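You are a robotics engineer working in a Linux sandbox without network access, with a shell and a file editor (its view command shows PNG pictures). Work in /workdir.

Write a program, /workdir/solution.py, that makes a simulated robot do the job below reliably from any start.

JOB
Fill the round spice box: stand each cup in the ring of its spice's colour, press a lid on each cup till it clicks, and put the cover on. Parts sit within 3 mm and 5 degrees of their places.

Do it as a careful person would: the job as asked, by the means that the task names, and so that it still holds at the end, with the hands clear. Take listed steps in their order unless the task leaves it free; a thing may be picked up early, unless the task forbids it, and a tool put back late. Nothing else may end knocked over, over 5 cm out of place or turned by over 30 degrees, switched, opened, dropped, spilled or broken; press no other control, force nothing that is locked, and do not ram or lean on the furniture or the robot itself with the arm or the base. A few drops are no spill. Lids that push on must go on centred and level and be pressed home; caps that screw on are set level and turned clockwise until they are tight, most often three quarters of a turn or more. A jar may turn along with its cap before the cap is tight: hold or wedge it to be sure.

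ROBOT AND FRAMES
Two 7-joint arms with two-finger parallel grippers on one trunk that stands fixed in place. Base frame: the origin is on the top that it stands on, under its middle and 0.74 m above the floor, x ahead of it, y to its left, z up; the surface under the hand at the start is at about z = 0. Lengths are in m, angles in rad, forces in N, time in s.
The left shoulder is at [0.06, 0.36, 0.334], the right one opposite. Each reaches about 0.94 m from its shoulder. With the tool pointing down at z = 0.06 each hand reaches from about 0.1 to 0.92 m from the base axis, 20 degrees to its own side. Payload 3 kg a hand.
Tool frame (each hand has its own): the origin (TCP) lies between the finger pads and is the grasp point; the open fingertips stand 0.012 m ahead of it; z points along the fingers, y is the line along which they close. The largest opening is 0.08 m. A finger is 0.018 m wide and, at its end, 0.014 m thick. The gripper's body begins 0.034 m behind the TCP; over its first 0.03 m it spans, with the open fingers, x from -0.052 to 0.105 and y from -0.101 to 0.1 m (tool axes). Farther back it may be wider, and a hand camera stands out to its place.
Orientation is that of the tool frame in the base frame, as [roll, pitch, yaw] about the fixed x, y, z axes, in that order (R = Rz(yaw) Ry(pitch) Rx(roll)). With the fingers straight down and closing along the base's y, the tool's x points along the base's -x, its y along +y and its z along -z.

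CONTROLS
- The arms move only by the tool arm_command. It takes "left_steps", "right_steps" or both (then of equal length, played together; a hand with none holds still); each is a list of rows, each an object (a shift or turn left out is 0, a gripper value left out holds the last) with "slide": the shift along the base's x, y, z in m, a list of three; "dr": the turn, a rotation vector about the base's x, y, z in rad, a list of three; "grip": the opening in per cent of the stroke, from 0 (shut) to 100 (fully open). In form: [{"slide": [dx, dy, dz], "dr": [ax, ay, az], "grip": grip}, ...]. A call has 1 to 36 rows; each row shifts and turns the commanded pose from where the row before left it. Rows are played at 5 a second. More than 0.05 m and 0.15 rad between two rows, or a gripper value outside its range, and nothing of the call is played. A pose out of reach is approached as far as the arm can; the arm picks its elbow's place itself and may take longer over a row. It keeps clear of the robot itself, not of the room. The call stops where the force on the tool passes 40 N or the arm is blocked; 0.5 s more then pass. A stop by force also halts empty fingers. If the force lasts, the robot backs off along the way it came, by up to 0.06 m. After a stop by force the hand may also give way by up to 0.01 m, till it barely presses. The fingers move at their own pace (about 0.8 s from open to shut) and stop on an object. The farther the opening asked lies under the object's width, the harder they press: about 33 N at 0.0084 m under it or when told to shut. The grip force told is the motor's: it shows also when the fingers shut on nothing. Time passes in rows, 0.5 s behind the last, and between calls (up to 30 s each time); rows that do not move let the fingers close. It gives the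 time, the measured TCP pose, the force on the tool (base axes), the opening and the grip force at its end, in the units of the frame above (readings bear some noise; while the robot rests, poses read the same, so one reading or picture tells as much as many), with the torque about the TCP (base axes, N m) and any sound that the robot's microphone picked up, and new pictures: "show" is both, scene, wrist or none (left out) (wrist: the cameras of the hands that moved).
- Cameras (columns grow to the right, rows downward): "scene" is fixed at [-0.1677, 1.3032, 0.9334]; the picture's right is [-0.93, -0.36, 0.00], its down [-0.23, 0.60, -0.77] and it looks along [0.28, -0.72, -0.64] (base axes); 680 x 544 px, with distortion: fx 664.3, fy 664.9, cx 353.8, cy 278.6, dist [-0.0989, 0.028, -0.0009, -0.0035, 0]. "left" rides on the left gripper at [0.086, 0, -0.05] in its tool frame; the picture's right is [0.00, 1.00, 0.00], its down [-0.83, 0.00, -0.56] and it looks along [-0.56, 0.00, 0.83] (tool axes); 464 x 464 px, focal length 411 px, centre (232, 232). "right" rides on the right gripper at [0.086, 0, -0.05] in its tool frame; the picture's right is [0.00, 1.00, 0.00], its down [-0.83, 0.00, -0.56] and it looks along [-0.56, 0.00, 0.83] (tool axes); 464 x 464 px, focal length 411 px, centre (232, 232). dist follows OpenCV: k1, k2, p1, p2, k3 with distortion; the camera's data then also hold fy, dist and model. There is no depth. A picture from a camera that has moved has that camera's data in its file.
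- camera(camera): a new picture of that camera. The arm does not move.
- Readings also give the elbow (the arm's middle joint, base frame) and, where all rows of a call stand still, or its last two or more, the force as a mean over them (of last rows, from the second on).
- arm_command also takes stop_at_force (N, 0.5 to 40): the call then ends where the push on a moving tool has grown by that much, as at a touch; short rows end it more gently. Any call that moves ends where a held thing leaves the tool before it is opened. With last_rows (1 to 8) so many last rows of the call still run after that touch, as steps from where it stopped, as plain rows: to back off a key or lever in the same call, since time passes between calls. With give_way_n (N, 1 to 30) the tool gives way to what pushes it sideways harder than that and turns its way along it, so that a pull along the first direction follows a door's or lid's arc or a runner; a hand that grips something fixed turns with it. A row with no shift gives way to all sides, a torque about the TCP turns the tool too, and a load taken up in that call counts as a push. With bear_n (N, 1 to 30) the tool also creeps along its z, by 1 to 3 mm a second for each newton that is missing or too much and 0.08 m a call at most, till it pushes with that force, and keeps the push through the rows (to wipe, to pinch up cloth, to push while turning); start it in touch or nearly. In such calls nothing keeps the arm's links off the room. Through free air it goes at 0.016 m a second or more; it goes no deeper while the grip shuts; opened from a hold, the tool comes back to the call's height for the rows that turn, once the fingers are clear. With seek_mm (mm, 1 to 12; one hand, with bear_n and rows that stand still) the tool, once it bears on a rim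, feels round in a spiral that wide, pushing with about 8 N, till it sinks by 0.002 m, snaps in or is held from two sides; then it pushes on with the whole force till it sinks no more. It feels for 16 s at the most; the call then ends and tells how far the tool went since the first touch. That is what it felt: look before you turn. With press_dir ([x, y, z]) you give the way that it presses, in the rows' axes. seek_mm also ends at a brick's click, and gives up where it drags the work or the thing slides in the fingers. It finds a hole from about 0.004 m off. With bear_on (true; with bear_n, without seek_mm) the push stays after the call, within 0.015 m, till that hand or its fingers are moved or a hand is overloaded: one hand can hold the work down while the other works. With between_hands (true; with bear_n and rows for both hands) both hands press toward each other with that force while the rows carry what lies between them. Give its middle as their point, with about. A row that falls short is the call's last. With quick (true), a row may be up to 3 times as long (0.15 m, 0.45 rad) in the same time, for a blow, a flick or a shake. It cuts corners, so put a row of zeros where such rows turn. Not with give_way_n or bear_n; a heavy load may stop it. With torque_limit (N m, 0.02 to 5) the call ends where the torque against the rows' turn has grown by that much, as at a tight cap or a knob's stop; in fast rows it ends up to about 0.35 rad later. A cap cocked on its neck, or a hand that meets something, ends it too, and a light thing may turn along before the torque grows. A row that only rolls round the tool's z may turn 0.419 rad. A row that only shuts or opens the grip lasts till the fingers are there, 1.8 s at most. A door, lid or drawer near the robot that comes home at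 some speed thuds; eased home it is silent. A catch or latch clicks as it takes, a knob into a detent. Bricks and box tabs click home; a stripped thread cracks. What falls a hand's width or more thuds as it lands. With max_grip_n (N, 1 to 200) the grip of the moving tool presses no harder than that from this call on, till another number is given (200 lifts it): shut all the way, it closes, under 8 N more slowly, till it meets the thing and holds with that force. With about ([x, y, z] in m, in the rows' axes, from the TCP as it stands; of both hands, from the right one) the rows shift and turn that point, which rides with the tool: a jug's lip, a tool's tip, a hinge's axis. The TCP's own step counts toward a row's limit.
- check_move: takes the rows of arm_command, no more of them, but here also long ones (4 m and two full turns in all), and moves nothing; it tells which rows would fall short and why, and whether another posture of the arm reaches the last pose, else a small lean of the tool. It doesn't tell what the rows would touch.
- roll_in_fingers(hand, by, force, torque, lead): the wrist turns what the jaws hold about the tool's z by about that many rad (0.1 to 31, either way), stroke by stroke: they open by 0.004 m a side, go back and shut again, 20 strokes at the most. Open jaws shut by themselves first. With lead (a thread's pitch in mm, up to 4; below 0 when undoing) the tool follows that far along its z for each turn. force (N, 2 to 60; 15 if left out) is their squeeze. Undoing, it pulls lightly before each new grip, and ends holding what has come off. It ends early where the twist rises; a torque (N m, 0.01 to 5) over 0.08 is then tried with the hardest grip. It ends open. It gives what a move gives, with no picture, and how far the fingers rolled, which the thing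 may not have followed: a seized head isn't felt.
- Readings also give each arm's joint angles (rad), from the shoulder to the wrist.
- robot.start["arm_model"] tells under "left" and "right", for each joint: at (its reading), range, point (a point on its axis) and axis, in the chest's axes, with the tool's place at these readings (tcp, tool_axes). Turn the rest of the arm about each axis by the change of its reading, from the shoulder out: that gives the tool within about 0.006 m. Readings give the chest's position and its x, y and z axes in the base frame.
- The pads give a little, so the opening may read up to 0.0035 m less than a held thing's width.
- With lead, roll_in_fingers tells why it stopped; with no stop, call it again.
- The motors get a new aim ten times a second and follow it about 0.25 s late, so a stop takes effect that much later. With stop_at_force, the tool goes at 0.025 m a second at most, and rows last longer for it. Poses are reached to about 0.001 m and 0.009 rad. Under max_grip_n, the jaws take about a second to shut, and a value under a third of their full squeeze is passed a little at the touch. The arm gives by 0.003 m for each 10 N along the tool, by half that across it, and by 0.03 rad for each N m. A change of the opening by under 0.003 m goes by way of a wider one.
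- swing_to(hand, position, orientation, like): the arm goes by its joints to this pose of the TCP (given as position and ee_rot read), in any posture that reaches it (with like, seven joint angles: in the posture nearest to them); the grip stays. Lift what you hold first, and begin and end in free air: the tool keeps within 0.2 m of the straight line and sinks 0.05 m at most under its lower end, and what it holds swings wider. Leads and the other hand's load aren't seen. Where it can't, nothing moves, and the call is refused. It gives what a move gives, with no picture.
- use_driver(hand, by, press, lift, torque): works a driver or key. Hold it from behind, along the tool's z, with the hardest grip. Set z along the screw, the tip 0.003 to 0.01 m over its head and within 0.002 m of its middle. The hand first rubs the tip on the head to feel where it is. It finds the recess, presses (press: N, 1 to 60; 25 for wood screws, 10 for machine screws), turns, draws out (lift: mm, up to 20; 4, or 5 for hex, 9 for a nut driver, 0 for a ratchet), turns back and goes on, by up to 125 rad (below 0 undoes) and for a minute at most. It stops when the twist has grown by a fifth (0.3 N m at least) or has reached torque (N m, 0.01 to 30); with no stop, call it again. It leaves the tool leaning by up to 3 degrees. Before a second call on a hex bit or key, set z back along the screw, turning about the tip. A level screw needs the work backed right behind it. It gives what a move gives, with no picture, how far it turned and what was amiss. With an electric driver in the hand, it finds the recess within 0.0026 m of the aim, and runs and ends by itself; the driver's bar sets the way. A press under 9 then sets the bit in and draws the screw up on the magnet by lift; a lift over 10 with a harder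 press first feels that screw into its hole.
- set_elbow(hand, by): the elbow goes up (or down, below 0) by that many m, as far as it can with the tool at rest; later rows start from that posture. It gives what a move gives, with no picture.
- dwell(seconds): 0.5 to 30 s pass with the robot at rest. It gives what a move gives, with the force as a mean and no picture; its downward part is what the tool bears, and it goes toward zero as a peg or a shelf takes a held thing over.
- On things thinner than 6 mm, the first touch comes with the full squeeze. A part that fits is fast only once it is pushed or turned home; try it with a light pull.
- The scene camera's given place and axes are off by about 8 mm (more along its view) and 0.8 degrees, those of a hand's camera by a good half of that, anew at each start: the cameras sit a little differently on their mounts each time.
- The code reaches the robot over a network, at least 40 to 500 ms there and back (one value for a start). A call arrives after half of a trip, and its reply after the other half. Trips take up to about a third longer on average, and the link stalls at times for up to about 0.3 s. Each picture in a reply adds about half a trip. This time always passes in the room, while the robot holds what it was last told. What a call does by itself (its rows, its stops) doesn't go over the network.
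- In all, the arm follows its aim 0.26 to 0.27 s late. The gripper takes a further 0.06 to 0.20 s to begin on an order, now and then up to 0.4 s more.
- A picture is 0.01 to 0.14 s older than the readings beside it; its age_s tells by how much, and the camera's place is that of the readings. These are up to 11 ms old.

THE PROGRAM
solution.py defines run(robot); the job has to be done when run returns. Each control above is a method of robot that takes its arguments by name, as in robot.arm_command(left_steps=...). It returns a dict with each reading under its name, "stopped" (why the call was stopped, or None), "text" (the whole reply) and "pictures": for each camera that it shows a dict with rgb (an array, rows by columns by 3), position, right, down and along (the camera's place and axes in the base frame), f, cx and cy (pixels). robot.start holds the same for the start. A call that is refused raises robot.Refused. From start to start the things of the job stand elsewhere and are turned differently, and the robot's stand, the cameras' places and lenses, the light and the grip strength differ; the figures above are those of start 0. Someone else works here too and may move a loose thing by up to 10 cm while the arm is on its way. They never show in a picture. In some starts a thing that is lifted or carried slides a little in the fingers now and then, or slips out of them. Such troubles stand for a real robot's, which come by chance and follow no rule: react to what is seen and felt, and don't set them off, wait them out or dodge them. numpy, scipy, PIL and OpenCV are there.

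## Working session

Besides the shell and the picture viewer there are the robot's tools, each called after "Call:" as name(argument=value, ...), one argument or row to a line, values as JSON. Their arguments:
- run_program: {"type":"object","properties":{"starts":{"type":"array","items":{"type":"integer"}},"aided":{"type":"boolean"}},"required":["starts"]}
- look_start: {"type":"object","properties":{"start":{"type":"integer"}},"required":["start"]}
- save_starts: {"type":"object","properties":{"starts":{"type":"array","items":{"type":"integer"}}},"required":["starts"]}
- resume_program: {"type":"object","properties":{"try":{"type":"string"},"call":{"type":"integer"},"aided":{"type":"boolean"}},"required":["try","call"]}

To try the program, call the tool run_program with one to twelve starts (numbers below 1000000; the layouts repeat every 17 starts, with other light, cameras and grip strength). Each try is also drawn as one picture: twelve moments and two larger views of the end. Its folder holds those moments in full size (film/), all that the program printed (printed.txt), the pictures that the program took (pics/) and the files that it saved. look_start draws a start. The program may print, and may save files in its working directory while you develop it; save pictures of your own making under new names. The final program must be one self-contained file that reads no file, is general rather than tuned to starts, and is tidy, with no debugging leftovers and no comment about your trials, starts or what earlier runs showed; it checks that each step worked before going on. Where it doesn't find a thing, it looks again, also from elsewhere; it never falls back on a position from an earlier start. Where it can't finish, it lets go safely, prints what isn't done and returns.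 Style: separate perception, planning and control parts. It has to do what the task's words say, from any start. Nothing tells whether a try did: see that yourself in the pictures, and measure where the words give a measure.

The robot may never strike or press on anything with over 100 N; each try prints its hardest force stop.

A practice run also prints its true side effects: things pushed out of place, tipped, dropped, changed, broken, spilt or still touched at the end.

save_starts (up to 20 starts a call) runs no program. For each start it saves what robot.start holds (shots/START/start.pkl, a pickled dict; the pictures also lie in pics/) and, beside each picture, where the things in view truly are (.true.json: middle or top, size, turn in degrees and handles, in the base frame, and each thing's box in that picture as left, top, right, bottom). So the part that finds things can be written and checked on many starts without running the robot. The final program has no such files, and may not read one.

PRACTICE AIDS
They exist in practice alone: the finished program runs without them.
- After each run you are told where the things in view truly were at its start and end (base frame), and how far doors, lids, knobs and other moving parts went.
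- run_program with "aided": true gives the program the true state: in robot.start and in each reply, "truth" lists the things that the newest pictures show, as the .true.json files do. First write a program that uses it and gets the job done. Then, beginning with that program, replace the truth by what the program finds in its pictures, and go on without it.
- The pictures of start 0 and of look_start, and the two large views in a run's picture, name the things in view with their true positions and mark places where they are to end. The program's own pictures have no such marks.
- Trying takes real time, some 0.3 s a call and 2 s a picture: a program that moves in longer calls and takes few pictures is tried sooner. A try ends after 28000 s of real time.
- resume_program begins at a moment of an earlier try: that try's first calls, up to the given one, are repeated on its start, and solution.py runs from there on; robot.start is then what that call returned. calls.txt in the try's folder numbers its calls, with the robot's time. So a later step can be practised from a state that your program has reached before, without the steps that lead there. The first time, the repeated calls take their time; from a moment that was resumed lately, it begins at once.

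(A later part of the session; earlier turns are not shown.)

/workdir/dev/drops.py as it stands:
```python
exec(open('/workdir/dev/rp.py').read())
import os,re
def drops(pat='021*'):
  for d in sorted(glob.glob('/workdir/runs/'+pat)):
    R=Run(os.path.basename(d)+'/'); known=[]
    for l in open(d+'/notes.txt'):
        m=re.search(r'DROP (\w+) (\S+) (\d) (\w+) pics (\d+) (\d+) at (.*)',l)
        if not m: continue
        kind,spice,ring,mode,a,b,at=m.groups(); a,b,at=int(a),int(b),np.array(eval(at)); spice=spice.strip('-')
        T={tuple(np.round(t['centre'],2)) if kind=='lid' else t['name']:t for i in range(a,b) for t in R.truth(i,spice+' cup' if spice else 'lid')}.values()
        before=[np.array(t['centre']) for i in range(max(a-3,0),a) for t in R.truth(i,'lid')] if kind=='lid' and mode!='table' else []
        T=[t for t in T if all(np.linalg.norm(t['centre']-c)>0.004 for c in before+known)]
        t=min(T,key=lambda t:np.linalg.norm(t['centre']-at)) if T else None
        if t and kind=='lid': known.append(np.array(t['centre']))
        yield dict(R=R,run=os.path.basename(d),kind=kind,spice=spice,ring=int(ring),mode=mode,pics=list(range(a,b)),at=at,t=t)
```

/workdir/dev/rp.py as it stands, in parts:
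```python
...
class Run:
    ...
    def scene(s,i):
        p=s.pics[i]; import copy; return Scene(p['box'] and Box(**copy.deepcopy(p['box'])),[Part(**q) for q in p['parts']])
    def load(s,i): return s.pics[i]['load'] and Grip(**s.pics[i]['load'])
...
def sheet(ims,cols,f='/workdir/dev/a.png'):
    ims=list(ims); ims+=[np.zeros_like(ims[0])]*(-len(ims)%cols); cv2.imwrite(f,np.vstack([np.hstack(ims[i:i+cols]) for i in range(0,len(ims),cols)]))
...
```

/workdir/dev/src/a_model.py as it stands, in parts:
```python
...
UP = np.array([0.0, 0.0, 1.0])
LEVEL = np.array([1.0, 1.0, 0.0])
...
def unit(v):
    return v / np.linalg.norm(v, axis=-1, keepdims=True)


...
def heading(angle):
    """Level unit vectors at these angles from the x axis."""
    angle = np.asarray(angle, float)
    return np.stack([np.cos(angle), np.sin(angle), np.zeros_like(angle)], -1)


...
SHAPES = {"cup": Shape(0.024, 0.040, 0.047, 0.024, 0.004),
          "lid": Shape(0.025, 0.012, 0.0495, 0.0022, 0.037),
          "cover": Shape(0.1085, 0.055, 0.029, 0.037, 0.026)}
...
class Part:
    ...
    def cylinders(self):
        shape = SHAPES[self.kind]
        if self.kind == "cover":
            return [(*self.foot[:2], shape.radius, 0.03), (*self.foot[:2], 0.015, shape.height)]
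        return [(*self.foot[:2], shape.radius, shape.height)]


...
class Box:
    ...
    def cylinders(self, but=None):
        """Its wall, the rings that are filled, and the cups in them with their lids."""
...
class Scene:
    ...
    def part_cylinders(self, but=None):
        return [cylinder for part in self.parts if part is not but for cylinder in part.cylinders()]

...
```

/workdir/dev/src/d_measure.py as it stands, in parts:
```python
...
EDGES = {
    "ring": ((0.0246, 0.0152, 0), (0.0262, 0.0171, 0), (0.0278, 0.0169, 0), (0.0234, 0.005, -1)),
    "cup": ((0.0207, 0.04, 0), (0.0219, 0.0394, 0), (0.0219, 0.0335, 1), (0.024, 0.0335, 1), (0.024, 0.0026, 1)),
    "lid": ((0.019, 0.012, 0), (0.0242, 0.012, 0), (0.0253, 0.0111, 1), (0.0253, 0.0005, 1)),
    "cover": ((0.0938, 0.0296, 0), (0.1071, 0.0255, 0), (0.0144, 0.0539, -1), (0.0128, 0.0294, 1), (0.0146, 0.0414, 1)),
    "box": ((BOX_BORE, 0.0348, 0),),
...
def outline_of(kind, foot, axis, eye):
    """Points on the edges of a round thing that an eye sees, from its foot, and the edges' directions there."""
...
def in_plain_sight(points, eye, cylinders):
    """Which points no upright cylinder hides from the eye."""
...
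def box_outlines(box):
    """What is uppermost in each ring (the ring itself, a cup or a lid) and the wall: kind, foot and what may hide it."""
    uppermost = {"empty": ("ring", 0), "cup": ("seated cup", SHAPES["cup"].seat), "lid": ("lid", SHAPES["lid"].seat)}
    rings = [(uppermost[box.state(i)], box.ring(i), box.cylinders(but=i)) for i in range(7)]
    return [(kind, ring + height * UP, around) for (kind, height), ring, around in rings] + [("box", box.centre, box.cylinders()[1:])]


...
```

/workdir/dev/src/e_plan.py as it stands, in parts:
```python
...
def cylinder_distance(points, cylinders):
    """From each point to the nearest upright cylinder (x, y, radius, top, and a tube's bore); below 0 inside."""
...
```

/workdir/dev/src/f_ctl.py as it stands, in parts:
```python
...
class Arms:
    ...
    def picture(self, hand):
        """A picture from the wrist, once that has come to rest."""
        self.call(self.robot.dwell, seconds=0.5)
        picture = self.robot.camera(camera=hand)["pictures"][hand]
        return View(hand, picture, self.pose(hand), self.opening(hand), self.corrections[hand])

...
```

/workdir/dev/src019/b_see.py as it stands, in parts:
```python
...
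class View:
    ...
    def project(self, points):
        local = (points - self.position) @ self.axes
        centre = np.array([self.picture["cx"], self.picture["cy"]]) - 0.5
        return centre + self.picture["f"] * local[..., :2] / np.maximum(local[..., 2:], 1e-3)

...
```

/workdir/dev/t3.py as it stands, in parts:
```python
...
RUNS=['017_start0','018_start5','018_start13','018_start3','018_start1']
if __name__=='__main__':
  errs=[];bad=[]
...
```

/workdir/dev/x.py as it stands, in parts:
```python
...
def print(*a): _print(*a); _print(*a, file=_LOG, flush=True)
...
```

View /workdir/dev/a.png

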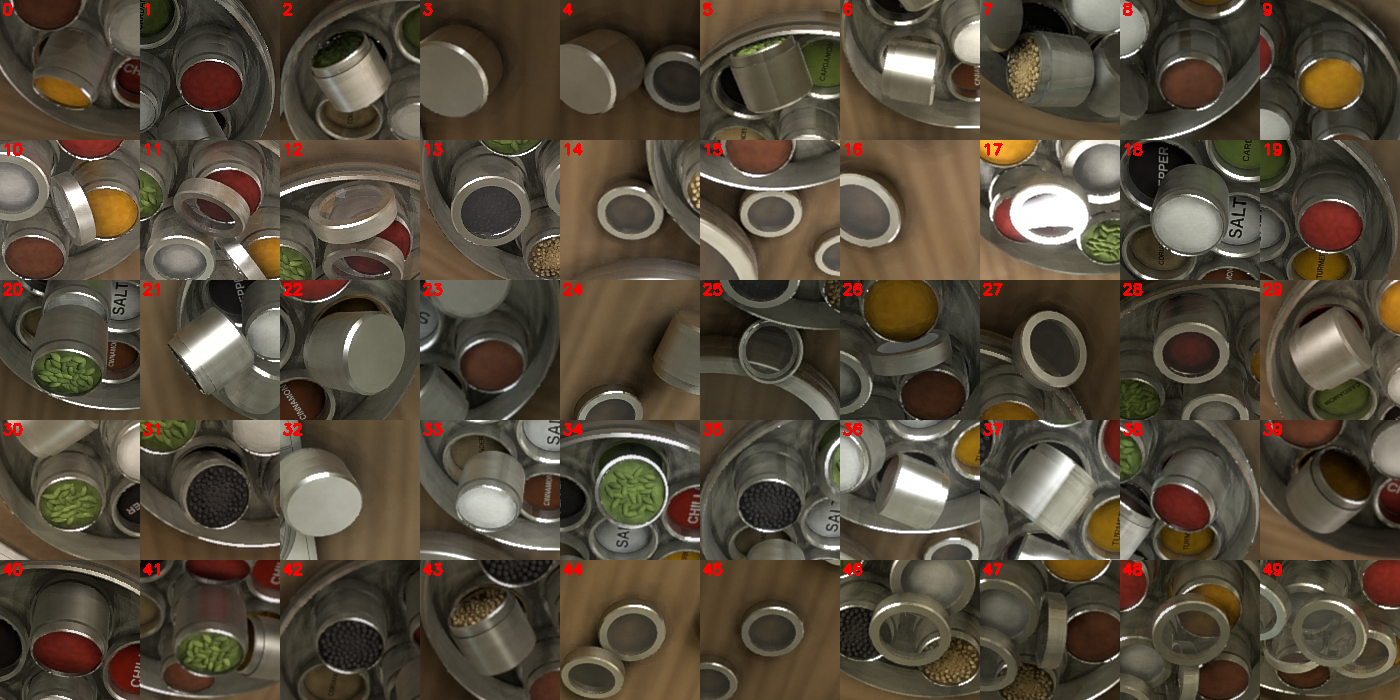

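```bash
cd /workdir/dev; cat > s1.py <<'E'
exec(open('/workdir/dev/drops.py').read())
def outlines(kind, axes, sights, count):
    across = unit(np.cross(axes, sights + 1e-9))
    frames = np.stack([across, np.cross(across, axes), axes], 1)
    _, off, over = (frames @ sights[..., None]).transpose(1, 0, 2)
    radius, height, half, angle = np.array([(*edge, a) for edge in EDGES[kind] for a in (np.arange(count * (1 + 2*(edge[0] > 0.05))) + .5) * 2 * np.pi / (count * (1 + 2*(edge[0] > 0.05)))]).T
    near = off * np.sin(angle) - radius
    facing = np.where(over > height, half * near >= 0, (near >= 0) | (height < 0.003))
    points, tangents = (radius[:, None] * heading(angle) + height[:, None] * UP) @ frames, heading(angle + np.pi / 2) @ frames
    if kind == "cup":
        r = SHAPES["cup"].radius
        side = np.arcsin(r / np.maximum(off, 2 * r)) * np.repeat((1, -1), count // 3) + np.repeat((0, np.pi), count // 3)
        lines = (r * heading(side) + np.tile(np.linspace(0.004, 0.03, count // 3), 2)[:, None] * UP) @ frames
        points, tangents = np.hstack([points, lines]), np.hstack([tangents, np.broadcast_to(axes[:, None], lines.shape)])
        facing = np.hstack([facing, np.broadcast_to(off > 2 * r, side.shape)])
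    return points, tangents, facing
def agree(view, points, tangents, edges):
    pixels = view.project(points)
    along = view.project(points + 1e-4 * tangents) - pixels
    field = cv2.remap(edges, np.float32(pixels).clip(-9, 9999), None, cv2.INTER_LINEAR)
    x,y=along[...,0],along[...,1]
    return (field[...,0]*(y*y-x*x)-2*field[...,1]*x*y)/(x*x+y*y+1e-12)
def pose_scores(views, kind, centres, axes, count, fields):
    feet = centres - SHAPES[kind].height / 2 * axes
    total=0
    for view,edges in zip(views,fields):
        points, tangents, facing = outlines(kind, axes, view.position - feet, count)
        total=total+(agree(view, feet[:, None] + points, tangents, edges)*facing).sum(1)/facing.sum(1)
    return total/len(views)
def lowest(kind,axes):
    s=SHAPES[kind]; return s.height/2*np.abs(axes[:,2])+s.radius*np.hypot(axes[:,0],axes[:,1])
def find_stray(views,kind,near,reach,cyl,N=40000,seed=0,blur=2.5,keep=1500):
    rnd=np.random.default_rng(seed); s=SHAPES[kind]
    axes=unit(rnd.normal(0,1,(N,3))+rnd.choice([0,0,4],(N,1))*UP)
    centres=near*LEVEL+rnd.uniform(-reach,reach,(N,3))*LEVEL+lowest(kind,axes)[:,None]*UP
    floor=np.zeros(N)
    for x,y,r,top,*b in cyl:
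        d=np.hypot(centres[:,0]-x,centres[:,1]-y)
        floor=np.maximum(floor,top*((d<r+0.012)&(d>(b[0]-0.012 if b else -1))))
    centres[:,2]=np.maximum(centres[:,2]+rnd.uniform(0,1,N)*(floor+0.018*(np.hypot(*(centres-cyl[0][:3])[:,:2].T)<.12))*(rnd.random(N)<.7), floor+s.height/2-0.002)
    soft=[cv2.GaussianBlur(v.edges,(0,0),blur) for v in views]
    def score(c,a,count,f):
        sc=np.concatenate([pose_scores(views,kind,c[i:i+2000],a[i:i+2000],count,f) for i in range(0,len(c),2000)])
        body=c[:,None]
        return sc-100*np.clip(lowest(kind,a)-0.002-c[:,2],0,None)-100*np.clip(s.height/2-0.004-cylinder_distance(c,cyl),0,None)
    sc=score(centres,axes,12,soft)
    for n,f,count,spreads in ((keep,soft,12,(4,3,3,2)),(keep//5,[v.edges+x for v,x in zip(views,soft)],18,(2,2,1.5,1.5,1,1)),(keep//40,[v.edges for v in views],36,(1.5,1,1,.7,.5,.5,.3,.3,.2))):
        o=np.argsort(-sc)[:n]; centres,axes=centres[o],axes[o]; sc=score(centres,axes,count,f)
        for sp in spreads:
            k=6
            c=centres+rnd.normal(0,sp*0.001,(k,n,3)); a=unit(axes+rnd.normal(0,sp*0.001/s.radius,(k,n,3)))
            t=score(c.reshape(-1,3),a.reshape(-1,3),count,f).reshape(k,n); b=t.argmax(0); i=np.arange(n); up=t[b,i]>sc
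            centres[up],axes[up],sc[up]=c[b,i][up],a[b,i][up],t[b,i][up]
    o=np.argsort(-sc); return centres[o],axes[o],sc[o]
if __name__=='__main__':
  ims=[];seen={}
  for n,D in enumerate(drops()):
    t=D['t']; R=D['R']; S=R.scene(D['pics'][0]); views=[R.view(i) for i in D['pics'][:3]]
    if n%2!=int(sys.argv[1]): continue
    cyl=S.box.cylinders()+S.part_cylinders()
    # earlier strays count as known
    for E in drops(D['run']):
        if E['pics'][0]>=D['pics'][0]: break
        if E['t'] and E['mode']!='table': cyl.append((*E['t']['centre'][:2],0.012,E['t']['centre'][2]+0.004))
    t0=time.time(); c,a,sc=find_stray(views,D['kind'],D['at'],0.1,cyl)
    e=np.linalg.norm(c-t['centre'],axis=1); far=np.linalg.norm(c-c[0],axis=1)>0.01
    print(n,D['kind'],len(views),f"{time.time()-t0:.1f}s sc {sc[0]:.2f} err {e[0]*1e3:.1f} tilt {np.degrees(np.arccos(a[0,2])):.0f}/{t['tilt']} | nearest {e.min()*1e3:.1f} sc {sc[e.argmin()]:.2f} other {sc[far].max() if far.any() else 0:.2f}",flush=True)
E
(python3 s1.py 0 > /tmp/o0 2>&1 & python3 s1.py 1 > /tmp/o1 2>&1; wait); sort -n /tmp/o0 /tmp/o1
```

```text
0 cup 2 4.6s sc 0.49 err 112.7 tilt 164/29 | nearest 1.0 sc 0.47 other 0.48
1 cup 3 6.8s sc 0.48 err 0.8 tilt 3/0 | nearest 0.4 sc 0.47 other 0.00
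2 cup 3 7.4s sc 0.40 err 65.2 tilt 176/93 | nearest 59.0 sc 0.36 other 0.00
3 cup 3 7.3s sc 0.40 err 187.9 tilt 167/180 | nearest 172.6 sc 0.32 other 0.35
4 cup 3 7.6s sc 0.38 err 120.5 tilt 159/164 | nearest 118.7 sc 0.37 other 0.00
5 cup 3 7.4s sc 0.35 err 42.7 tilt 172/105 | nearest 42.0 sc 0.33 other 0.35
6 cup 3 7.6s sc 0.36 err 108.8 tilt 163/102 | nearest 2.8 sc 0.34 other 0.34
7 cup 3 7.3s sc 0.41 err 127.3 tilt 161/60 | nearest 97.7 sc 0.39 other 0.41
8 cup 3 7.5s sc 0.47 err 1.4 tilt 0/0 | nearest 0.4 sc 0.40 other 0.00
9 cup 3 7.3s sc 0.52 err 1.6 tilt 1/0 | nearest 0.3 sc 0.50 other 0.00
10 lid 3 5.3s sc 0.42 err 67.5 tilt 79/64 | nearest 50.0 sc 0.40 other 0.40
11 lid 3 5.2s sc 0.43 err 50.7 tilt 173/29 | nearest 0.5 sc 0.37 other 0.43
12 lid 3 4.5s sc 0.42 err 87.2 tilt 178/87 | nearest 86.4 sc 0.34 other 0.35
13 lid 3 4.4s sc 0.61 err 0.8 tilt 8/8 | nearest 0.4 sc 0.56 other 0.00
14 lid 3 4.4s sc 0.60 err 1.1 tilt 2/0 | nearest 0.3 sc 0.51 other 0.00
15 lid 3 4.3s sc 0.64 err 1.2 tilt 1/0 | nearest 0.6 sc 0.58 other 0.00
16 lid 3 4.5s sc 0.43 err 136.2 tilt 168/0 | nearest 134.4 sc 0.36 other 0.40
17 lid 3 4.3s sc 0.60 err 0.6 tilt 174/6 | nearest 0.6 sc 0.55 other 0.00
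18 cup 3 6.0s sc 0.46 err 1.3 tilt 1/0 | nearest 0.5 sc 0.45 other 0.41
19 cup 3 6.5s sc 0.51 err 1.2 tilt 3/0 | nearest 0.3 sc 0.51 other 0.00
20 cup 3 6.4s sc 0.56 err 0.5 tilt 0/0 | nearest 0.4 sc 0.52 other 0.41
21 cup 3 6.2s sc 0.45 err 96.6 tilt 171/59 | nearest 92.4 sc 0.34 other 0.36
22 cup 3 6.0s sc 0.42 err 106.0 tilt 162/147 | nearest 55.5 sc 0.36 other 0.40
23 cup 3 6.3s sc 0.50 err 1.7 tilt 3/0 | nearest 0.9 sc 0.48 other 0.00
24 cup 3 6.3s sc 0.34 err 160.7 tilt 158/90 | nearest 154.7 sc 0.29 other 0.33
25 lid 3 4.2s sc 0.56 err 0.4 tilt 136/135 | nearest 0.2 sc 0.45 other 0.00
26 lid 3 4.9s sc 0.41 err 53.6 tilt 161/104 | nearest 37.3 sc 0.33 other 0.38
27 lid 3 4.9s sc 0.50 err 1.2 tilt 52/52 | nearest 1.2 sc 0.50 other 0.44
28 lid 3 5.0s sc 0.48 err 3.8 tilt 10/0 | nearest 1.0 sc 0.46 other 0.35
29 cup 3 6.8s sc 0.39 err 63.3 tilt 167/92 | nearest 6.4 sc 0.32 other 0.35
30 cup 3 6.3s sc 0.46 err 1.3 tilt 2/0 | nearest 0.7 sc 0.42 other 0.00
31 cup 3 5.7s sc 0.51 err 1.0 tilt 23/22 | nearest 0.6 sc 0.44 other 0.00
32 cup 3 5.3s sc 0.45 err 201.5 tilt 164/145 | nearest 145.8 sc 0.37 other 0.40
33 cup 3 5.5s sc 0.51 err 0.9 tilt 1/0 | nearest 0.6 sc 0.50 other 0.42
34 cup 3 4.5s sc 0.48 err 0.6 tilt 33/33 | nearest 0.6 sc 0.48 other 0.42
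35 cup 3 4.6s sc 0.46 err 1.5 tilt 3/0 | nearest 0.7 sc 0.44 other 0.00
36 cup 3 4.9s sc 0.39 err 63.2 tilt 166/81 | nearest 57.4 sc 0.30 other 0.39
37 cup 3 5.6s sc 0.44 err 61.0 tilt 167/112 | nearest 60.5 sc 0.36 other 0.41
38 cup 3 4.6s sc 0.51 err 0.7 tilt 19/18 | nearest 0.5 sc 0.49 other 0.00
39 cup 2 3.0s sc 0.45 err 105.0 tilt 152/79 | nearest 5.5 sc 0.34 other 0.44
40 cup 3 4.3s sc 0.49 err 0.4 tilt 21/21 | nearest 0.3 sc 0.42 other 0.42
41 cup 3 4.3s sc 0.48 err 0.7 tilt 1/0 | nearest 0.4 sc 0.48 other 0.43
42 cup 3 4.2s sc 0.42 err 1.2 tilt 4/0 | nearest 1.2 sc 0.42 other 0.38
43 cup 3 4.1s sc 0.31 err 4.3 tilt 176/94 | nearest 0.7 sc 0.29 other 0.29
44 lid 3 2.8s sc 0.53 err 46.5 tilt 14/0 | nearest 8.6 sc 0.46 other 0.49
45 lid 3 2.8s sc 0.50 err 9.0 tilt 174/0 | nearest 8.2 sc 0.47 other 0.49
46 lid 3 2.9s sc 0.59 err 0.8 tilt 6/7 | nearest 0.6 sc 0.45 other 0.39
47 lid 3 2.9s sc 0.37 err 107.0 tilt 41/101 | nearest 57.9 sc 0.33 other 0.37
48 lid 3 3.5s sc 0.58 err 0.5 tilt 5/5 | nearest 0.2 sc 0.57 other 0.00
49 lid 3 3.0s sc 0.59 err 0.7 tilt 16/15 | nearest 0.5 sc 0.56 other 0.38
```

```bash
cd /workdir/dev; cat > s2.py <<'E'
src=open('/workdir/dev/s1.py').read().split("if __name__")[0]; exec(src)
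def true_pose(D,views):
    t=D['t']; rnd=np.random.default_rng(0); N=6000
    az=rnd.uniform(0,6.3,N); ti=np.radians(t['tilt']+rnd.normal(0,.7,N)); a=heading(az)*np.sin(ti)[:,None]+np.cos(ti)[:,None]*UP
    c=t['centre']+rnd.normal(0,0.0006,(N,3)); s=pose_scores(views,D['kind'],c,a,18,[v.edges+cv2.GaussianBlur(v.edges,(0,0),1) for v in views])/2; i=s.argmax(); return c[i],a[i],s[i]
if __name__=='__main__':
  ims=[]
  for n,D in enumerate(drops()):
    if n not in (2,6,29,36,43,22,12,47): continue
    R=D['R']; views=[R.view(i) for i in D['pics'][:4]]; c,a,s=true_pose(D,views); print(n,c,a,s)
    for v,i in list(zip(views,D['pics']))[:3]:
        f=c-SHAPES[D['kind']].height/2*a; p,tg,fa=outlines(D['kind'],a[None],(v.position-f)[None],24)
        u=v.project(c).round().astype(int).clip(56,408); im=R.im(i,2)
        e=np.uint8(np.clip(np.linalg.norm(v.edges,axis=2)*255,0,255)); e=cv2.resize(cv2.merge([e,e,e]),None,fx=2,fy=2)
        for q in v.project(f+p[0][fa[0]]): cv2.circle(im,tuple(np.round((q+.5)*2-.5).astype(int).tolist()),1,(0,0,255),-1)
        for m in (im,e)[:2]: ims.append(m[2*u[1]-112:2*u[1]+112,2*u[0]-112:2*u[0]+112])
  sheet(ims,6)
E
python3 s2.py
```

```text
2 [0.39  0.308 0.03 ] [ 0.535 -0.844 -0.047] 0.3551204207176832
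6 [0.391 0.039 0.03 ] [ 0.957 -0.202 -0.206] 0.32886708170872525
12 [0.279 0.094 0.041] [-0.524 -0.85   0.046] 0.3476152062767729
22 [ 0.315 -0.033  0.033] [ 0.544  0.037 -0.838] 0.3587645250620173
29 [0.443 0.177 0.03 ] [ 0.971 -0.237 -0.038] 0.3006700995861629
36 [0.329 0.    0.031] [-0.972  0.173  0.159] 0.32145458521668835
43 [0.379 0.376 0.03 ] [ 0.606 -0.793 -0.056] 0.2819565043436128
47 [ 0.342 -0.025  0.04 ] [-0.11   0.975 -0.195] 0.368179894702163
```

View /workdir/dev/a.png

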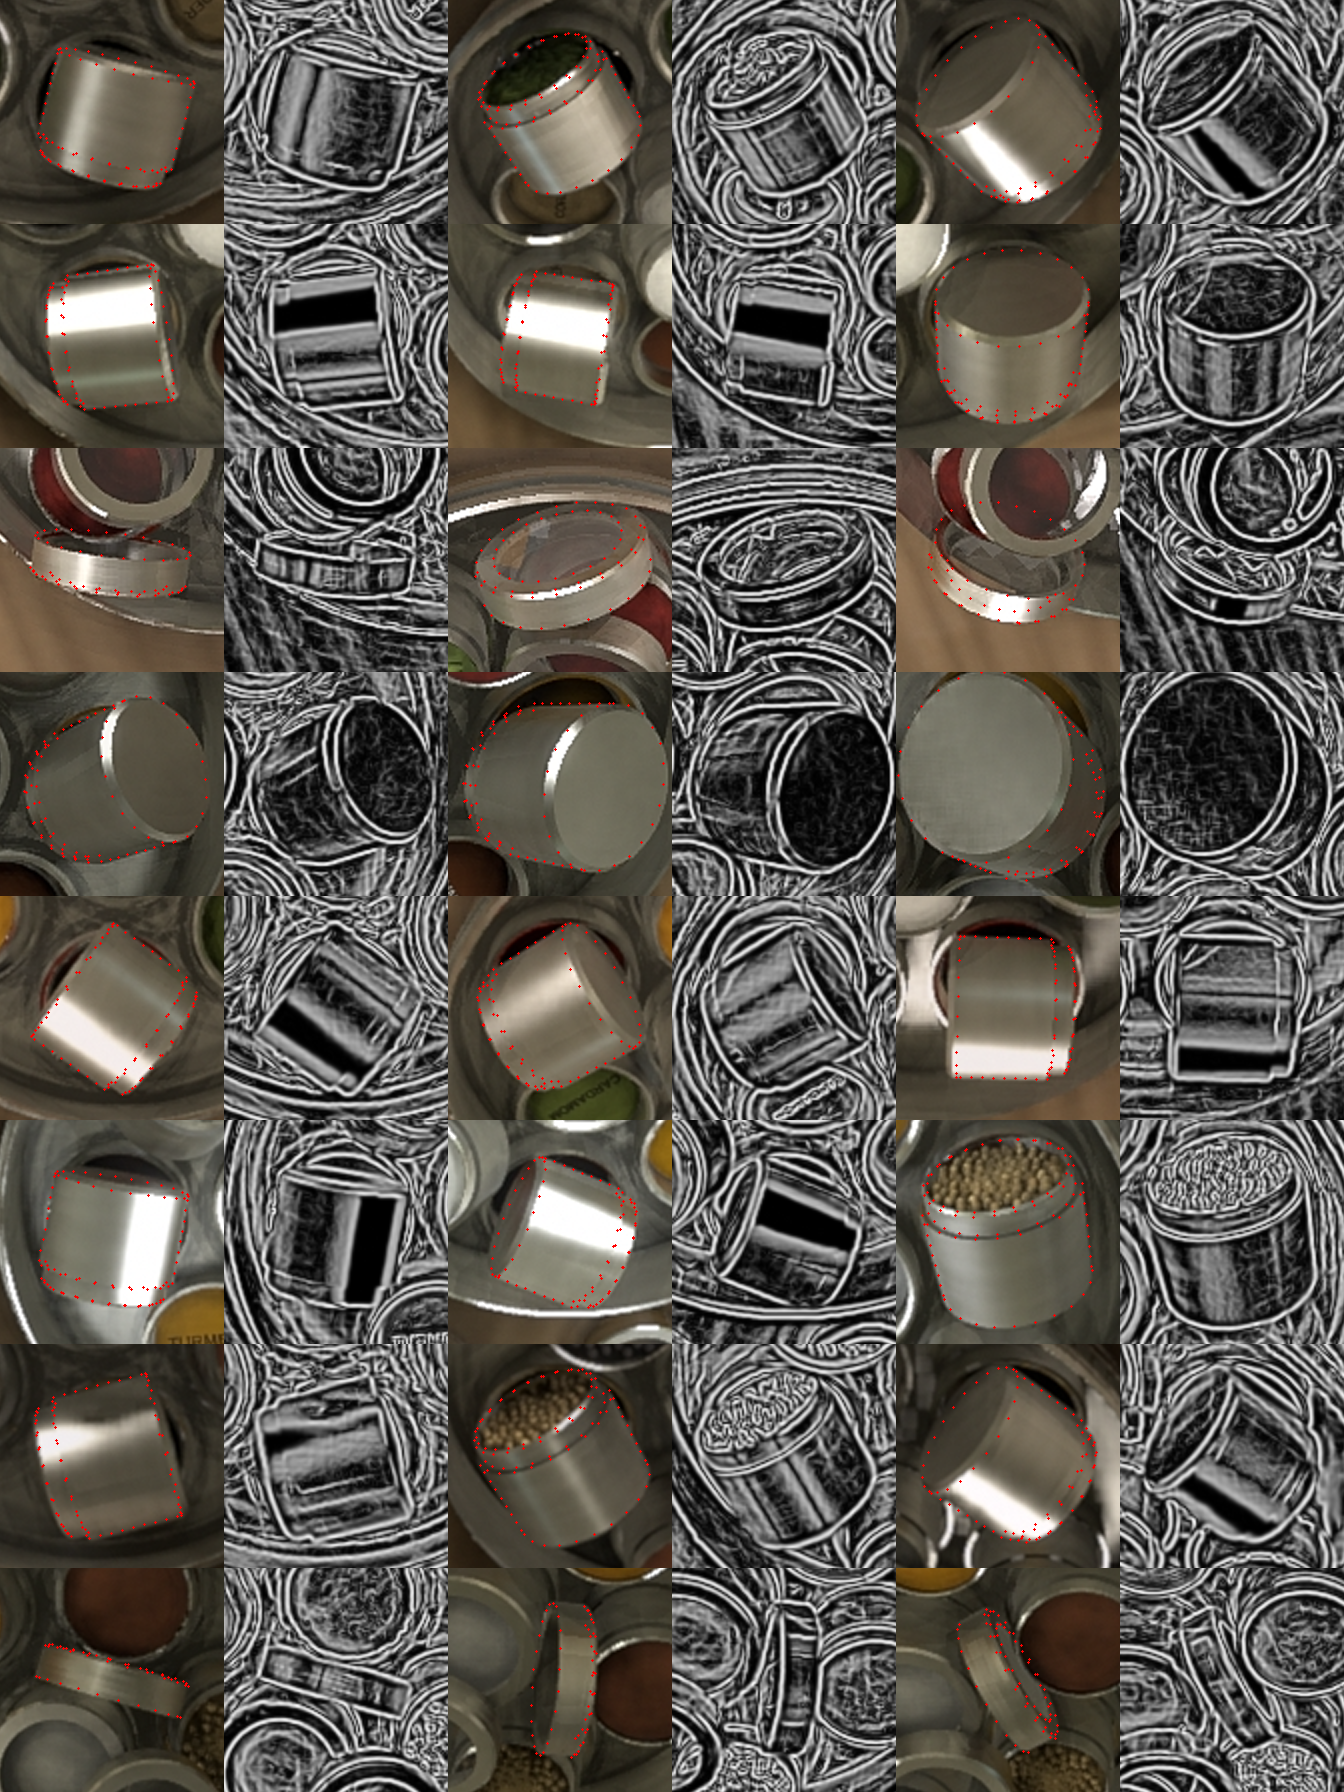

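```bash
cd /workdir/dev; cat > s3.py <<'E'
exec(open('/workdir/dev/s2.py').read().split("\nif __name__")[0])
TR={}
for n,D in enumerate(drops()):
    R=D['R']; views=[R.view(i) for i in D['pics'][:4]]; TR[n]=true_pose(D,views)
pickle.dump(TR,open('tr.pkl','wb'))
C={'cup':[(.0207,.04,1),(.0207,.04,-1),(.0219,.0394,1),(.0219,.0394,-1),(.0219,.0335,1),(.024,.0335,1),(.024,.0026,1),(.024,.0026,-1),(.023,.001,1),(.023,.001,-1),(.0218,0,1),(.0218,0,-1),'sil','streak'],
'lid':[(.019,.012,1),(.019,.012,-1),(.0242,.012,1),(.0242,.012,-1),(.0253,.0111,1),(.0253,.0111,-1),(.0253,.0005,1),(.0253,.0005,-1),(.0225,0,1),(.0225,0,-1),(.019,.0105,1),(.019,.0105,-1),'sil','streak']}
res={k:[] for k in C}
for n,D in enumerate(drops()):
    if n in(44,45): continue
    R=D['R']; c,a,_=TR[n]; k=D['kind']; s=SHAPES[k]; f=c-s.height/2*a
    for i in D['pics']:
        v=R.view(i); e=v.position-f; ac=unit(np.cross(a,e)); F=np.array([ac,np.cross(ac,a),a]); row=[unit(v.position-c)@a]
        if np.abs(v.project(c)-232).max()>190: continue
        for E in C[k]:
            if E in('sil','streak'):
                an=np.repeat([.12,np.pi-.12] if E=='sil' else np.linspace(.5,2.64,9),8); p=(s.radius*heading(an)+np.resize(np.linspace(.12,.78,8),len(an))[:,None]*s.height*UP)@F; t=np.tile(a,(len(p),1))
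            else:
                an=np.linspace(.15,np.pi-.15,30)*E[2]; p=(E[0]*heading(an)+E[1]*UP)@F; t=heading(an+np.pi/2)@F
            row.append(agree(v,(f+p)[None],t[None],v.edges).mean())
        res[k].append(row)
np.set_printoptions(precision=2,linewidth=250)
for k in C:
    r=np.array(res[k]); B=[-1,-.8,-.5,-.2,.1,.4,.7,.9,1]; print(k,B,np.histogram(r[:,0],B)[0])
    for j,E in enumerate(C[k]): print(f'{str(E):24}',np.array([r[(r[:,0]>a)&(r[:,0]<=b),j+1].mean() if ((r[:,0]>a)&(r[:,0]<=b)).any() else np.nan for a,b in zip(B,B[1:])]))
E
python3 s3.py
```

```text
cup [-1, -0.8, -0.5, -0.2, 0.1, 0.4, 0.7, 0.9, 1] [ 6  9  8 13 11 12 38 18]
(0.0207, 0.04, 1)        [0.21 0.4  0.5  0.47 0.38 0.55 0.66 0.59]
(0.0207, 0.04, -1)       [-0.    0.   -0.17 -0.17  0.39  0.47  0.59  0.6 ]
(0.0219, 0.0394, 1)      [0.38 0.56 0.54 0.43 0.26 0.25 0.33 0.33]
(0.0219, 0.0394, -1)     [ 0.01  0.01 -0.17 -0.19  0.37  0.37  0.34  0.33]
(0.0219, 0.0335, 1)      [0.21 0.08 0.04 0.11 0.27 0.52 0.58 0.4 ]
(0.024, 0.0335, 1)       [0.58 0.39 0.13 0.12 0.26 0.53 0.51 0.49]
(0.024, 0.0026, 1)       [0.7  0.59 0.13 0.18 0.49 0.55 0.42 0.49]
(0.024, 0.0026, -1)      [ 0.64  0.36  0.18  0.21 -0.16  0.01 -0.07  0.19]
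(0.023, 0.001, 1)        [0.1  0.06 0.19 0.18 0.41 0.55 0.38 0.33]
(0.023, 0.001, -1)       [ 0.58  0.46  0.29  0.24 -0.15 -0.01 -0.09  0.16]
(0.0218, 0, 1)           [0.5  0.52 0.36 0.49 0.39 0.46 0.28 0.27]
(0.0218, 0, -1)          [ 0.28  0.4   0.4   0.38 -0.17 -0.03 -0.09  0.15]
sil                      [0.58 0.57 0.54 0.55 0.57 0.55 0.49 0.23]
streak                   [0.05 0.13 0.23 0.25 0.19 0.12 0.01 0.15]
lid [-1, -0.8, -0.5, -0.2, 0.1, 0.4, 0.7, 0.9, 1] [ 2  3  2  4  6  4 25 13]
(0.019, 0.012, 1)        [0.48 0.03 0.02 0.29 0.53 0.57 0.77 0.79]
(0.019, 0.012, -1)       [0.61 0.39 0.37 0.03 0.49 0.42 0.67 0.76]
(0.0242, 0.012, 1)       [0.41 0.53 0.6  0.49 0.4  0.53 0.46 0.36]
(0.0242, 0.012, -1)      [0.49 0.15 0.07 0.03 0.34 0.51 0.64 0.47]
(0.0253, 0.0111, 1)      [0.54 0.63 0.68 0.43 0.37 0.38 0.64 0.69]
(0.0253, 0.0111, -1)     [ 0.4   0.15  0.14 -0.1   0.33  0.49  0.66  0.73]
(0.0253, 0.0005, 1)      [0.7  0.56 0.55 0.38 0.64 0.71 0.41 0.49]
(0.0253, 0.0005, -1)     [0.69 0.27 0.6  0.26 0.1  0.08 0.19 0.17]
(0.0225, 0, 1)           [0.31 0.19 0.07 0.38 0.36 0.08 0.21 0.28]
(0.0225, 0, -1)          [0.47 0.08 0.31 0.34 0.07 0.07 0.17 0.25]
(0.019, 0.0105, 1)       [ 0.54  0.01 -0.03 -0.    0.38  0.14  0.39  0.67]
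(0.019, 0.0105, -1)      [ 0.51  0.24  0.06 -0.13  0.23  0.21  0.48  0.74]
sil                      [0.57 0.44 0.64 0.45 0.57 0.54 0.56 0.41]
streak                   [ 0.02  0.09  0.11  0.15  0.1   0.11 -0.02  0.01]
```

```bash
cd /workdir/dev; cat > s4.py <<'E'
exec(open('/workdir/dev/drops.py').read())
TR=pickle.load(open('/workdir/dev/tr.pkl','rb'))
OPT=dict(erase=0.7,flat=0.6,streak=0.5,N=60000,keep=1500,blur=2.5,k=6,bias=0.0)
for a in sys.argv[2:]: k,v=a.split('='); OPT[k]=type(OPT[k])(v)
TUMBLED={'cup':((0.0207,0.04,0,0.1,1),(0.024,0.0335,1,0.3,1),(0.024,0.0026,1,0.1,1),(0.0219,0.0394,1,-0.8,0.1),(0.0218,0,0,-0.7,0.1),(0.024,0.0026,0,-1,-0.6),(0.024,0.0335,1,-1,-0.6)),
 'lid':((0.019,0.012,0,0.1,1),(0.025,0.0115,-1,0.1,1),(0.025,0.0115,1,-1,1),(0.0253,0.0005,1,-1,1),(0.0253,0.0005,-1,-1,0.0),(0.019,0.011,0,-1,-0.75))}
def template(kind,count):
    s=SHAPES[kind]; rows=[]
    ang=(np.arange(count)+.5)*2*np.pi/count
    for r,h,half,lo,hi in TUMBLED[kind]:
        rows+=[(*(r*heading(a)+h*UP),*heading(a+np.pi/2),lo,hi,1,0) for a in ang if half*np.sin(a)>=0]
    n=max(1,round(count*s.height/0.13))
    for h in (np.arange(n)+.5)/n*s.height*(0.85 if kind=='cup' else 1):
        rows+=[(*(s.radius*heading(a)+h*UP),*UP,-.9,.9,1,0) for a in (.1,np.pi-.1)]
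    if kind=='cup':
        if OPT['streak']: rows+=[(*(s.radius*heading(a)+h*UP),*UP,-.7,.7,0,OPT['streak']) for a,h in zip(np.linspace(.6,2.54,count//2),np.resize([.008,.017,.026],99))]
        rows+=[(*(r*heading(a)),*heading(a),-1,-0.2,0,0) for a,r in zip(ang,np.resize([.007,.016,.012],99))]
    return np.array(rows,np.float32)
def pose_scores(views, kind, centres, axes, T, fields):
    feet = centres - SHAPES[kind].height / 2 * axes
    total=0; flat=(T[:,8]==0)&(T[:,9]==0)
    for view,edges in zip(views,fields):
        sight=unit(view.position-centres); across=unit(np.cross(axes,sight+1e-9)); frames=np.float32(np.stack([across,np.cross(across,axes),axes],1)@view.axes)
        el=(sight*axes).sum(1,keepdims=True); on=(el>=T[:,6])&(el<=T[:,7])
        p=np.float32((feet-view.position)@view.axes)[:,None]+T[:,:3]@frames; t=T[:,3:6]@frames
        u=p[...,:2]/p[...,2:]; d=t[...,:2]-u*t[...,2:]; x,y=d[...,0],d[...,1]
        f=cv2.remap(edges,np.float32(u*view.picture['f']+(view.picture['cx']-.5,view.picture['cy']-.5)).clip(-9,9999),None,cv2.INTER_LINEAR)
        a=(f[...,0]*(y*y-x*x)-2*f[...,1]*x*y)/(x*x+y*y+1e-12)
        total=total+((a*on)@(T[:,8]+T[:,9])-OPT['flat']*((f[:,flat,2]-0.15)*on[:,flat]).sum(1))/(on@T[:,8])
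    return total/len(views)
def lowest(kind,axes):
    s=SHAPES[kind]; return s.height/2*np.abs(axes[:,2])+s.radius*np.hypot(axes[:,0],axes[:,1])
def novel(view,S):
    m=np.zeros(view.edges.shape[:2],np.uint8)
    for kind,foot,around in box_outlines(S.box)+[(p.kind,p.foot,[]) for p in S.parts]:
        p,_=outline_of(kind,foot,UP,view.position); p=foot+p
        for u in view.project(p[in_plain_sight(p,view.position,around)]).clip(-99,999).round().astype(int): cv2.circle(m,tuple(u.tolist()),2,1,-1)
    return view.edges*(1-OPT['erase']*np.float32(m))[...,None]
def find_stray(views,kind,near,reach,S,cyl,seed=0):
    N,keep,k=OPT['N'],OPT['keep'],OPT['k']
    rnd=np.random.default_rng(seed); s=SHAPES[kind]
    axes=unit(rnd.normal(0,1,(N,3))+rnd.choice([0,0,0,4],(N,1))*UP)
    centres=near*LEVEL+rnd.uniform(-reach,reach,(N,3))*LEVEL+lowest(kind,axes)[:,None]*UP
    floor=np.zeros(N)
    for x,y,r,top,*b in cyl:
        d=np.hypot(centres[:,0]-x,centres[:,1]-y)
        floor=np.maximum(floor,top*((d<r+0.012)&(d>(b[0]-0.012 if b else -1))))
    centres[:,2]=np.maximum(centres[:,2]+rnd.uniform(0,1,N)*(floor+0.018*(np.hypot(*(centres-cyl[0][:3])[:,:2].T)<.12))*(rnd.random(N)<.7), floor+s.height/2-0.002)
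    sharp=[np.dstack([novel(v,S),cv2.GaussianBlur(np.linalg.norm(v.edges,axis=2),(0,0),2)]) for v in views]
    soft=[cv2.GaussianBlur(e,(0,0),OPT['blur'])*np.float32([2,2,1]) for e in sharp]
    def score(c,a,T,f):
        sc=np.concatenate([pose_scores(views,kind,c[i:i+1000],a[i:i+1000],T,f) for i in range(0,len(c),1000)])
        return sc-100*np.clip(lowest(kind,a)-0.002-c[:,2],0,None)-100*np.clip(s.height/2-0.004-cylinder_distance(c,cyl),0,None)
    sc=score(centres,axes,template(kind,12),soft)
    for n,f,count,spreads in ((keep,soft,12,(4,3,3,2)),(keep//4,[(v+x)/2 for v,x in zip(sharp,soft)],18,(2,2,1.5,1.5,1,1)),(keep//30,sharp,36,(1.5,1,1,.7,.5,.5,.3,.3,.2))):
        T=template(kind,count); o=np.argsort(-sc)[:n]; centres,axes=centres[o],axes[o]; sc=score(centres,axes,T,f)
        for sp in spreads:
            c=centres+rnd.normal(0,sp*0.001,(k,n,3)); a=unit(axes+rnd.normal(0,sp*0.001/s.radius,(k,n,3)))
            t=score(c.reshape(-1,3),a.reshape(-1,3),T,f).reshape(k,n); b=t.argmax(0); i=np.arange(n); up=t[b,i]>sc
            centres[up],axes[up],sc[up]=c[b,i][up],a[b,i][up],t[b,i][up]
    o=np.argsort(-sc); return centres[o],axes[o],sc[o],lambda c,a:score(c[None],a[None],T,f)[0]
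if __name__=='__main__':
  DS=[dict(D,R=None,S=D['R'].scene(D['pics'][0]),V=[D['R'].view(i) for i in D['pics'][:3]] if n%2==int(sys.argv[1]) else None) for n,D in enumerate(drops())]
  for n,D in enumerate(DS):
    t=D['t']; S=D['S']; views=D['V']
    if not views or n in (44,45,3,4,16,24,32): continue
    cyl=S.box.cylinders()+S.part_cylinders(); others=[m for m,E in enumerate(DS[:n]) if E['run']==D['run'] and E['mode']!='table']
    for m in others: cyl.append((*TR[m][0][:2],0.006,TR[m][0][2]+0.003))
    t0=time.time(); c,a,sc,F=find_stray(views,D['kind'],D['at'],0.11,S,cyl)
    e=np.linalg.norm(c-t['centre'],axis=1); far=np.linalg.norm(c-c[0],axis=1)>0.01; ang=np.degrees(np.arccos((a[0]@TR[n][1]).clip(-1,1)))
    hit=any(np.linalg.norm(c[0]-TR[m][0])<0.01 for m in others)
    print(n,'ok ' if e[0]<.003 and ang<8 else 'oth' if hit else 'BAD',D['kind'],f"{time.time()-t0:.0f}s sc {sc[0]:.2f} e {e[0]*1e3:.1f} tilt {np.degrees(np.arccos(a[0,2])):.0f}/{t['tilt']} true {F(*TR[n][:2]):.2f} 2nd {sc[far].max() if far.any() else 0:.2f}",flush=True)
E
cat > two.sh <<'E'
#!/bin/bash
f=$1; shift; export OMP_NUM_THREADS=1 OPENBLAS_NUM_THREADS=1
(python3 $f 0 "$@" > /tmp/o0 2>&1 & python3 $f 1 "$@" > /tmp/o1 2>&1; wait); sort -n /tmp/o0 /tmp/o1
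E
chmod +x two.sh; ./two.sh s4.py
```

```text
0 ok  cup 4s sc 0.37 e 1.9 tilt 28/29 true 0.33 2nd 0.29
1 ok  cup 6s sc 0.33 e 2.3 tilt 5/0 true 0.34 2nd 0.00
2 ok  cup 6s sc 0.40 e 1.8 tilt 95/93 true 0.43 2nd 0.22
5 ok  cup 6s sc 0.46 e 1.1 tilt 105/105 true 0.41 2nd 0.21
6 ok  cup 6s sc 0.42 e 0.8 tilt 102/102 true 0.43 2nd 0.25
7 ok  cup 6s sc 0.41 e 0.9 tilt 58/60 true 0.41 2nd 0.24
8 BAD cup 6s sc 0.29 e 5.5 tilt 11/0 true 0.28 2nd 0.00
9 ok  cup 6s sc 0.31 e 2.0 tilt 4/0 true 0.29 2nd 0.26
10 BAD lid 4s sc 0.29 e 75.5 tilt 100/64 true 0.12 2nd 0.29
11 ok  lid 4s sc 0.41 e 2.0 tilt 28/29 true 0.25 2nd 0.28
12 BAD lid 4s sc 0.28 e 43.9 tilt 147/87 true 0.42 2nd 0.26
13 ok  lid 4s sc 0.49 e 0.5 tilt 9/8 true 0.49 2nd 0.32
14 ok  lid 4s sc 0.69 e 1.7 tilt 1/0 true 0.68 2nd 0.53
15 ok  lid 4s sc 0.72 e 1.2 tilt 2/0 true 0.70 2nd 0.56
17 BAD lid 4s sc 0.50 e 0.5 tilt 173/6 true 0.47 2nd 0.00
18 ok  cup 6s sc 0.39 e 1.6 tilt 3/0 true 0.39 2nd 0.00
19 ok  cup 6s sc 0.34 e 0.7 tilt 1/0 true 0.34 2nd 0.00
20 ok  cup 6s sc 0.46 e 0.5 tilt 1/0 true 0.49 2nd 0.24
21 BAD cup 5s sc 0.30 e 58.1 tilt 93/59 true 0.44 2nd 0.24
22 ok  cup 5s sc 0.51 e 1.7 tilt 148/147 true 0.41 2nd 0.25
23 BAD cup 6s sc 0.32 e 7.4 tilt 13/0 true 0.31 2nd 0.27
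25 ok  lid 4s sc 0.60 e 0.3 tilt 134/135 true 0.60 2nd 0.00
26 BAD lid 4s sc 0.26 e 59.8 tilt 172/104 true 0.40 2nd 0.24
27 ok  lid 4s sc 0.64 e 0.3 tilt 51/52 true 0.61 2nd 0.26
28 BAD lid 4s sc 0.47 e 2.2 tilt 8/0 true 0.40 2nd 0.00
29 ok  cup 7s sc 0.41 e 1.2 tilt 93/92 true 0.40 2nd 0.23
30 ok  cup 6s sc 0.29 e 1.4 tilt 4/0 true 0.32 2nd 0.00
31 ok  cup 6s sc 0.43 e 1.0 tilt 23/22 true 0.42 2nd 0.00
33 BAD cup 6s sc 0.42 e 3.5 tilt 179/0 true 0.37 2nd 0.00
34 ok  cup 6s sc 0.35 e 0.6 tilt 33/33 true 0.34 2nd 0.23
35 ok  cup 6s sc 0.30 e 2.5 tilt 6/0 true 0.30 2nd 0.00
36 ok  cup 6s sc 0.42 e 2.2 tilt 81/81 true 0.42 2nd 0.24
37 ok  cup 5s sc 0.37 e 0.8 tilt 114/112 true 0.28 2nd 0.21
38 ok  cup 6s sc 0.39 e 0.8 tilt 19/18 true 0.39 2nd 0.00
39 ok  cup 3s sc 0.41 e 0.8 tilt 81/79 true 0.38 2nd 0.31
40 ok  cup 6s sc 0.40 e 1.3 tilt 23/21 true 0.40 2nd 0.00
41 ok  cup 4s sc 0.44 e 0.4 tilt 1/0 true 0.43 2nd 0.00
42 ok  cup 6s sc 0.30 e 2.8 tilt 6/0 true 0.28 2nd 0.00
43 ok  cup 4s sc 0.33 e 0.9 tilt 92/94 true 0.33 2nd 0.17
46 ok  lid 3s sc 0.48 e 0.3 tilt 6/7 true 0.46 2nd 0.33
47 BAD lid 3s sc 0.33 e 125.0 tilt 137/101 true 0.31 2nd 0.32
48 ok  lid 4s sc 0.52 e 0.8 tilt 7/5 true 0.47 2nd 0.00
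49 ok  lid 4s sc 0.49 e 0.7 tilt 16/15 true 0.48 2nd 0.30
```

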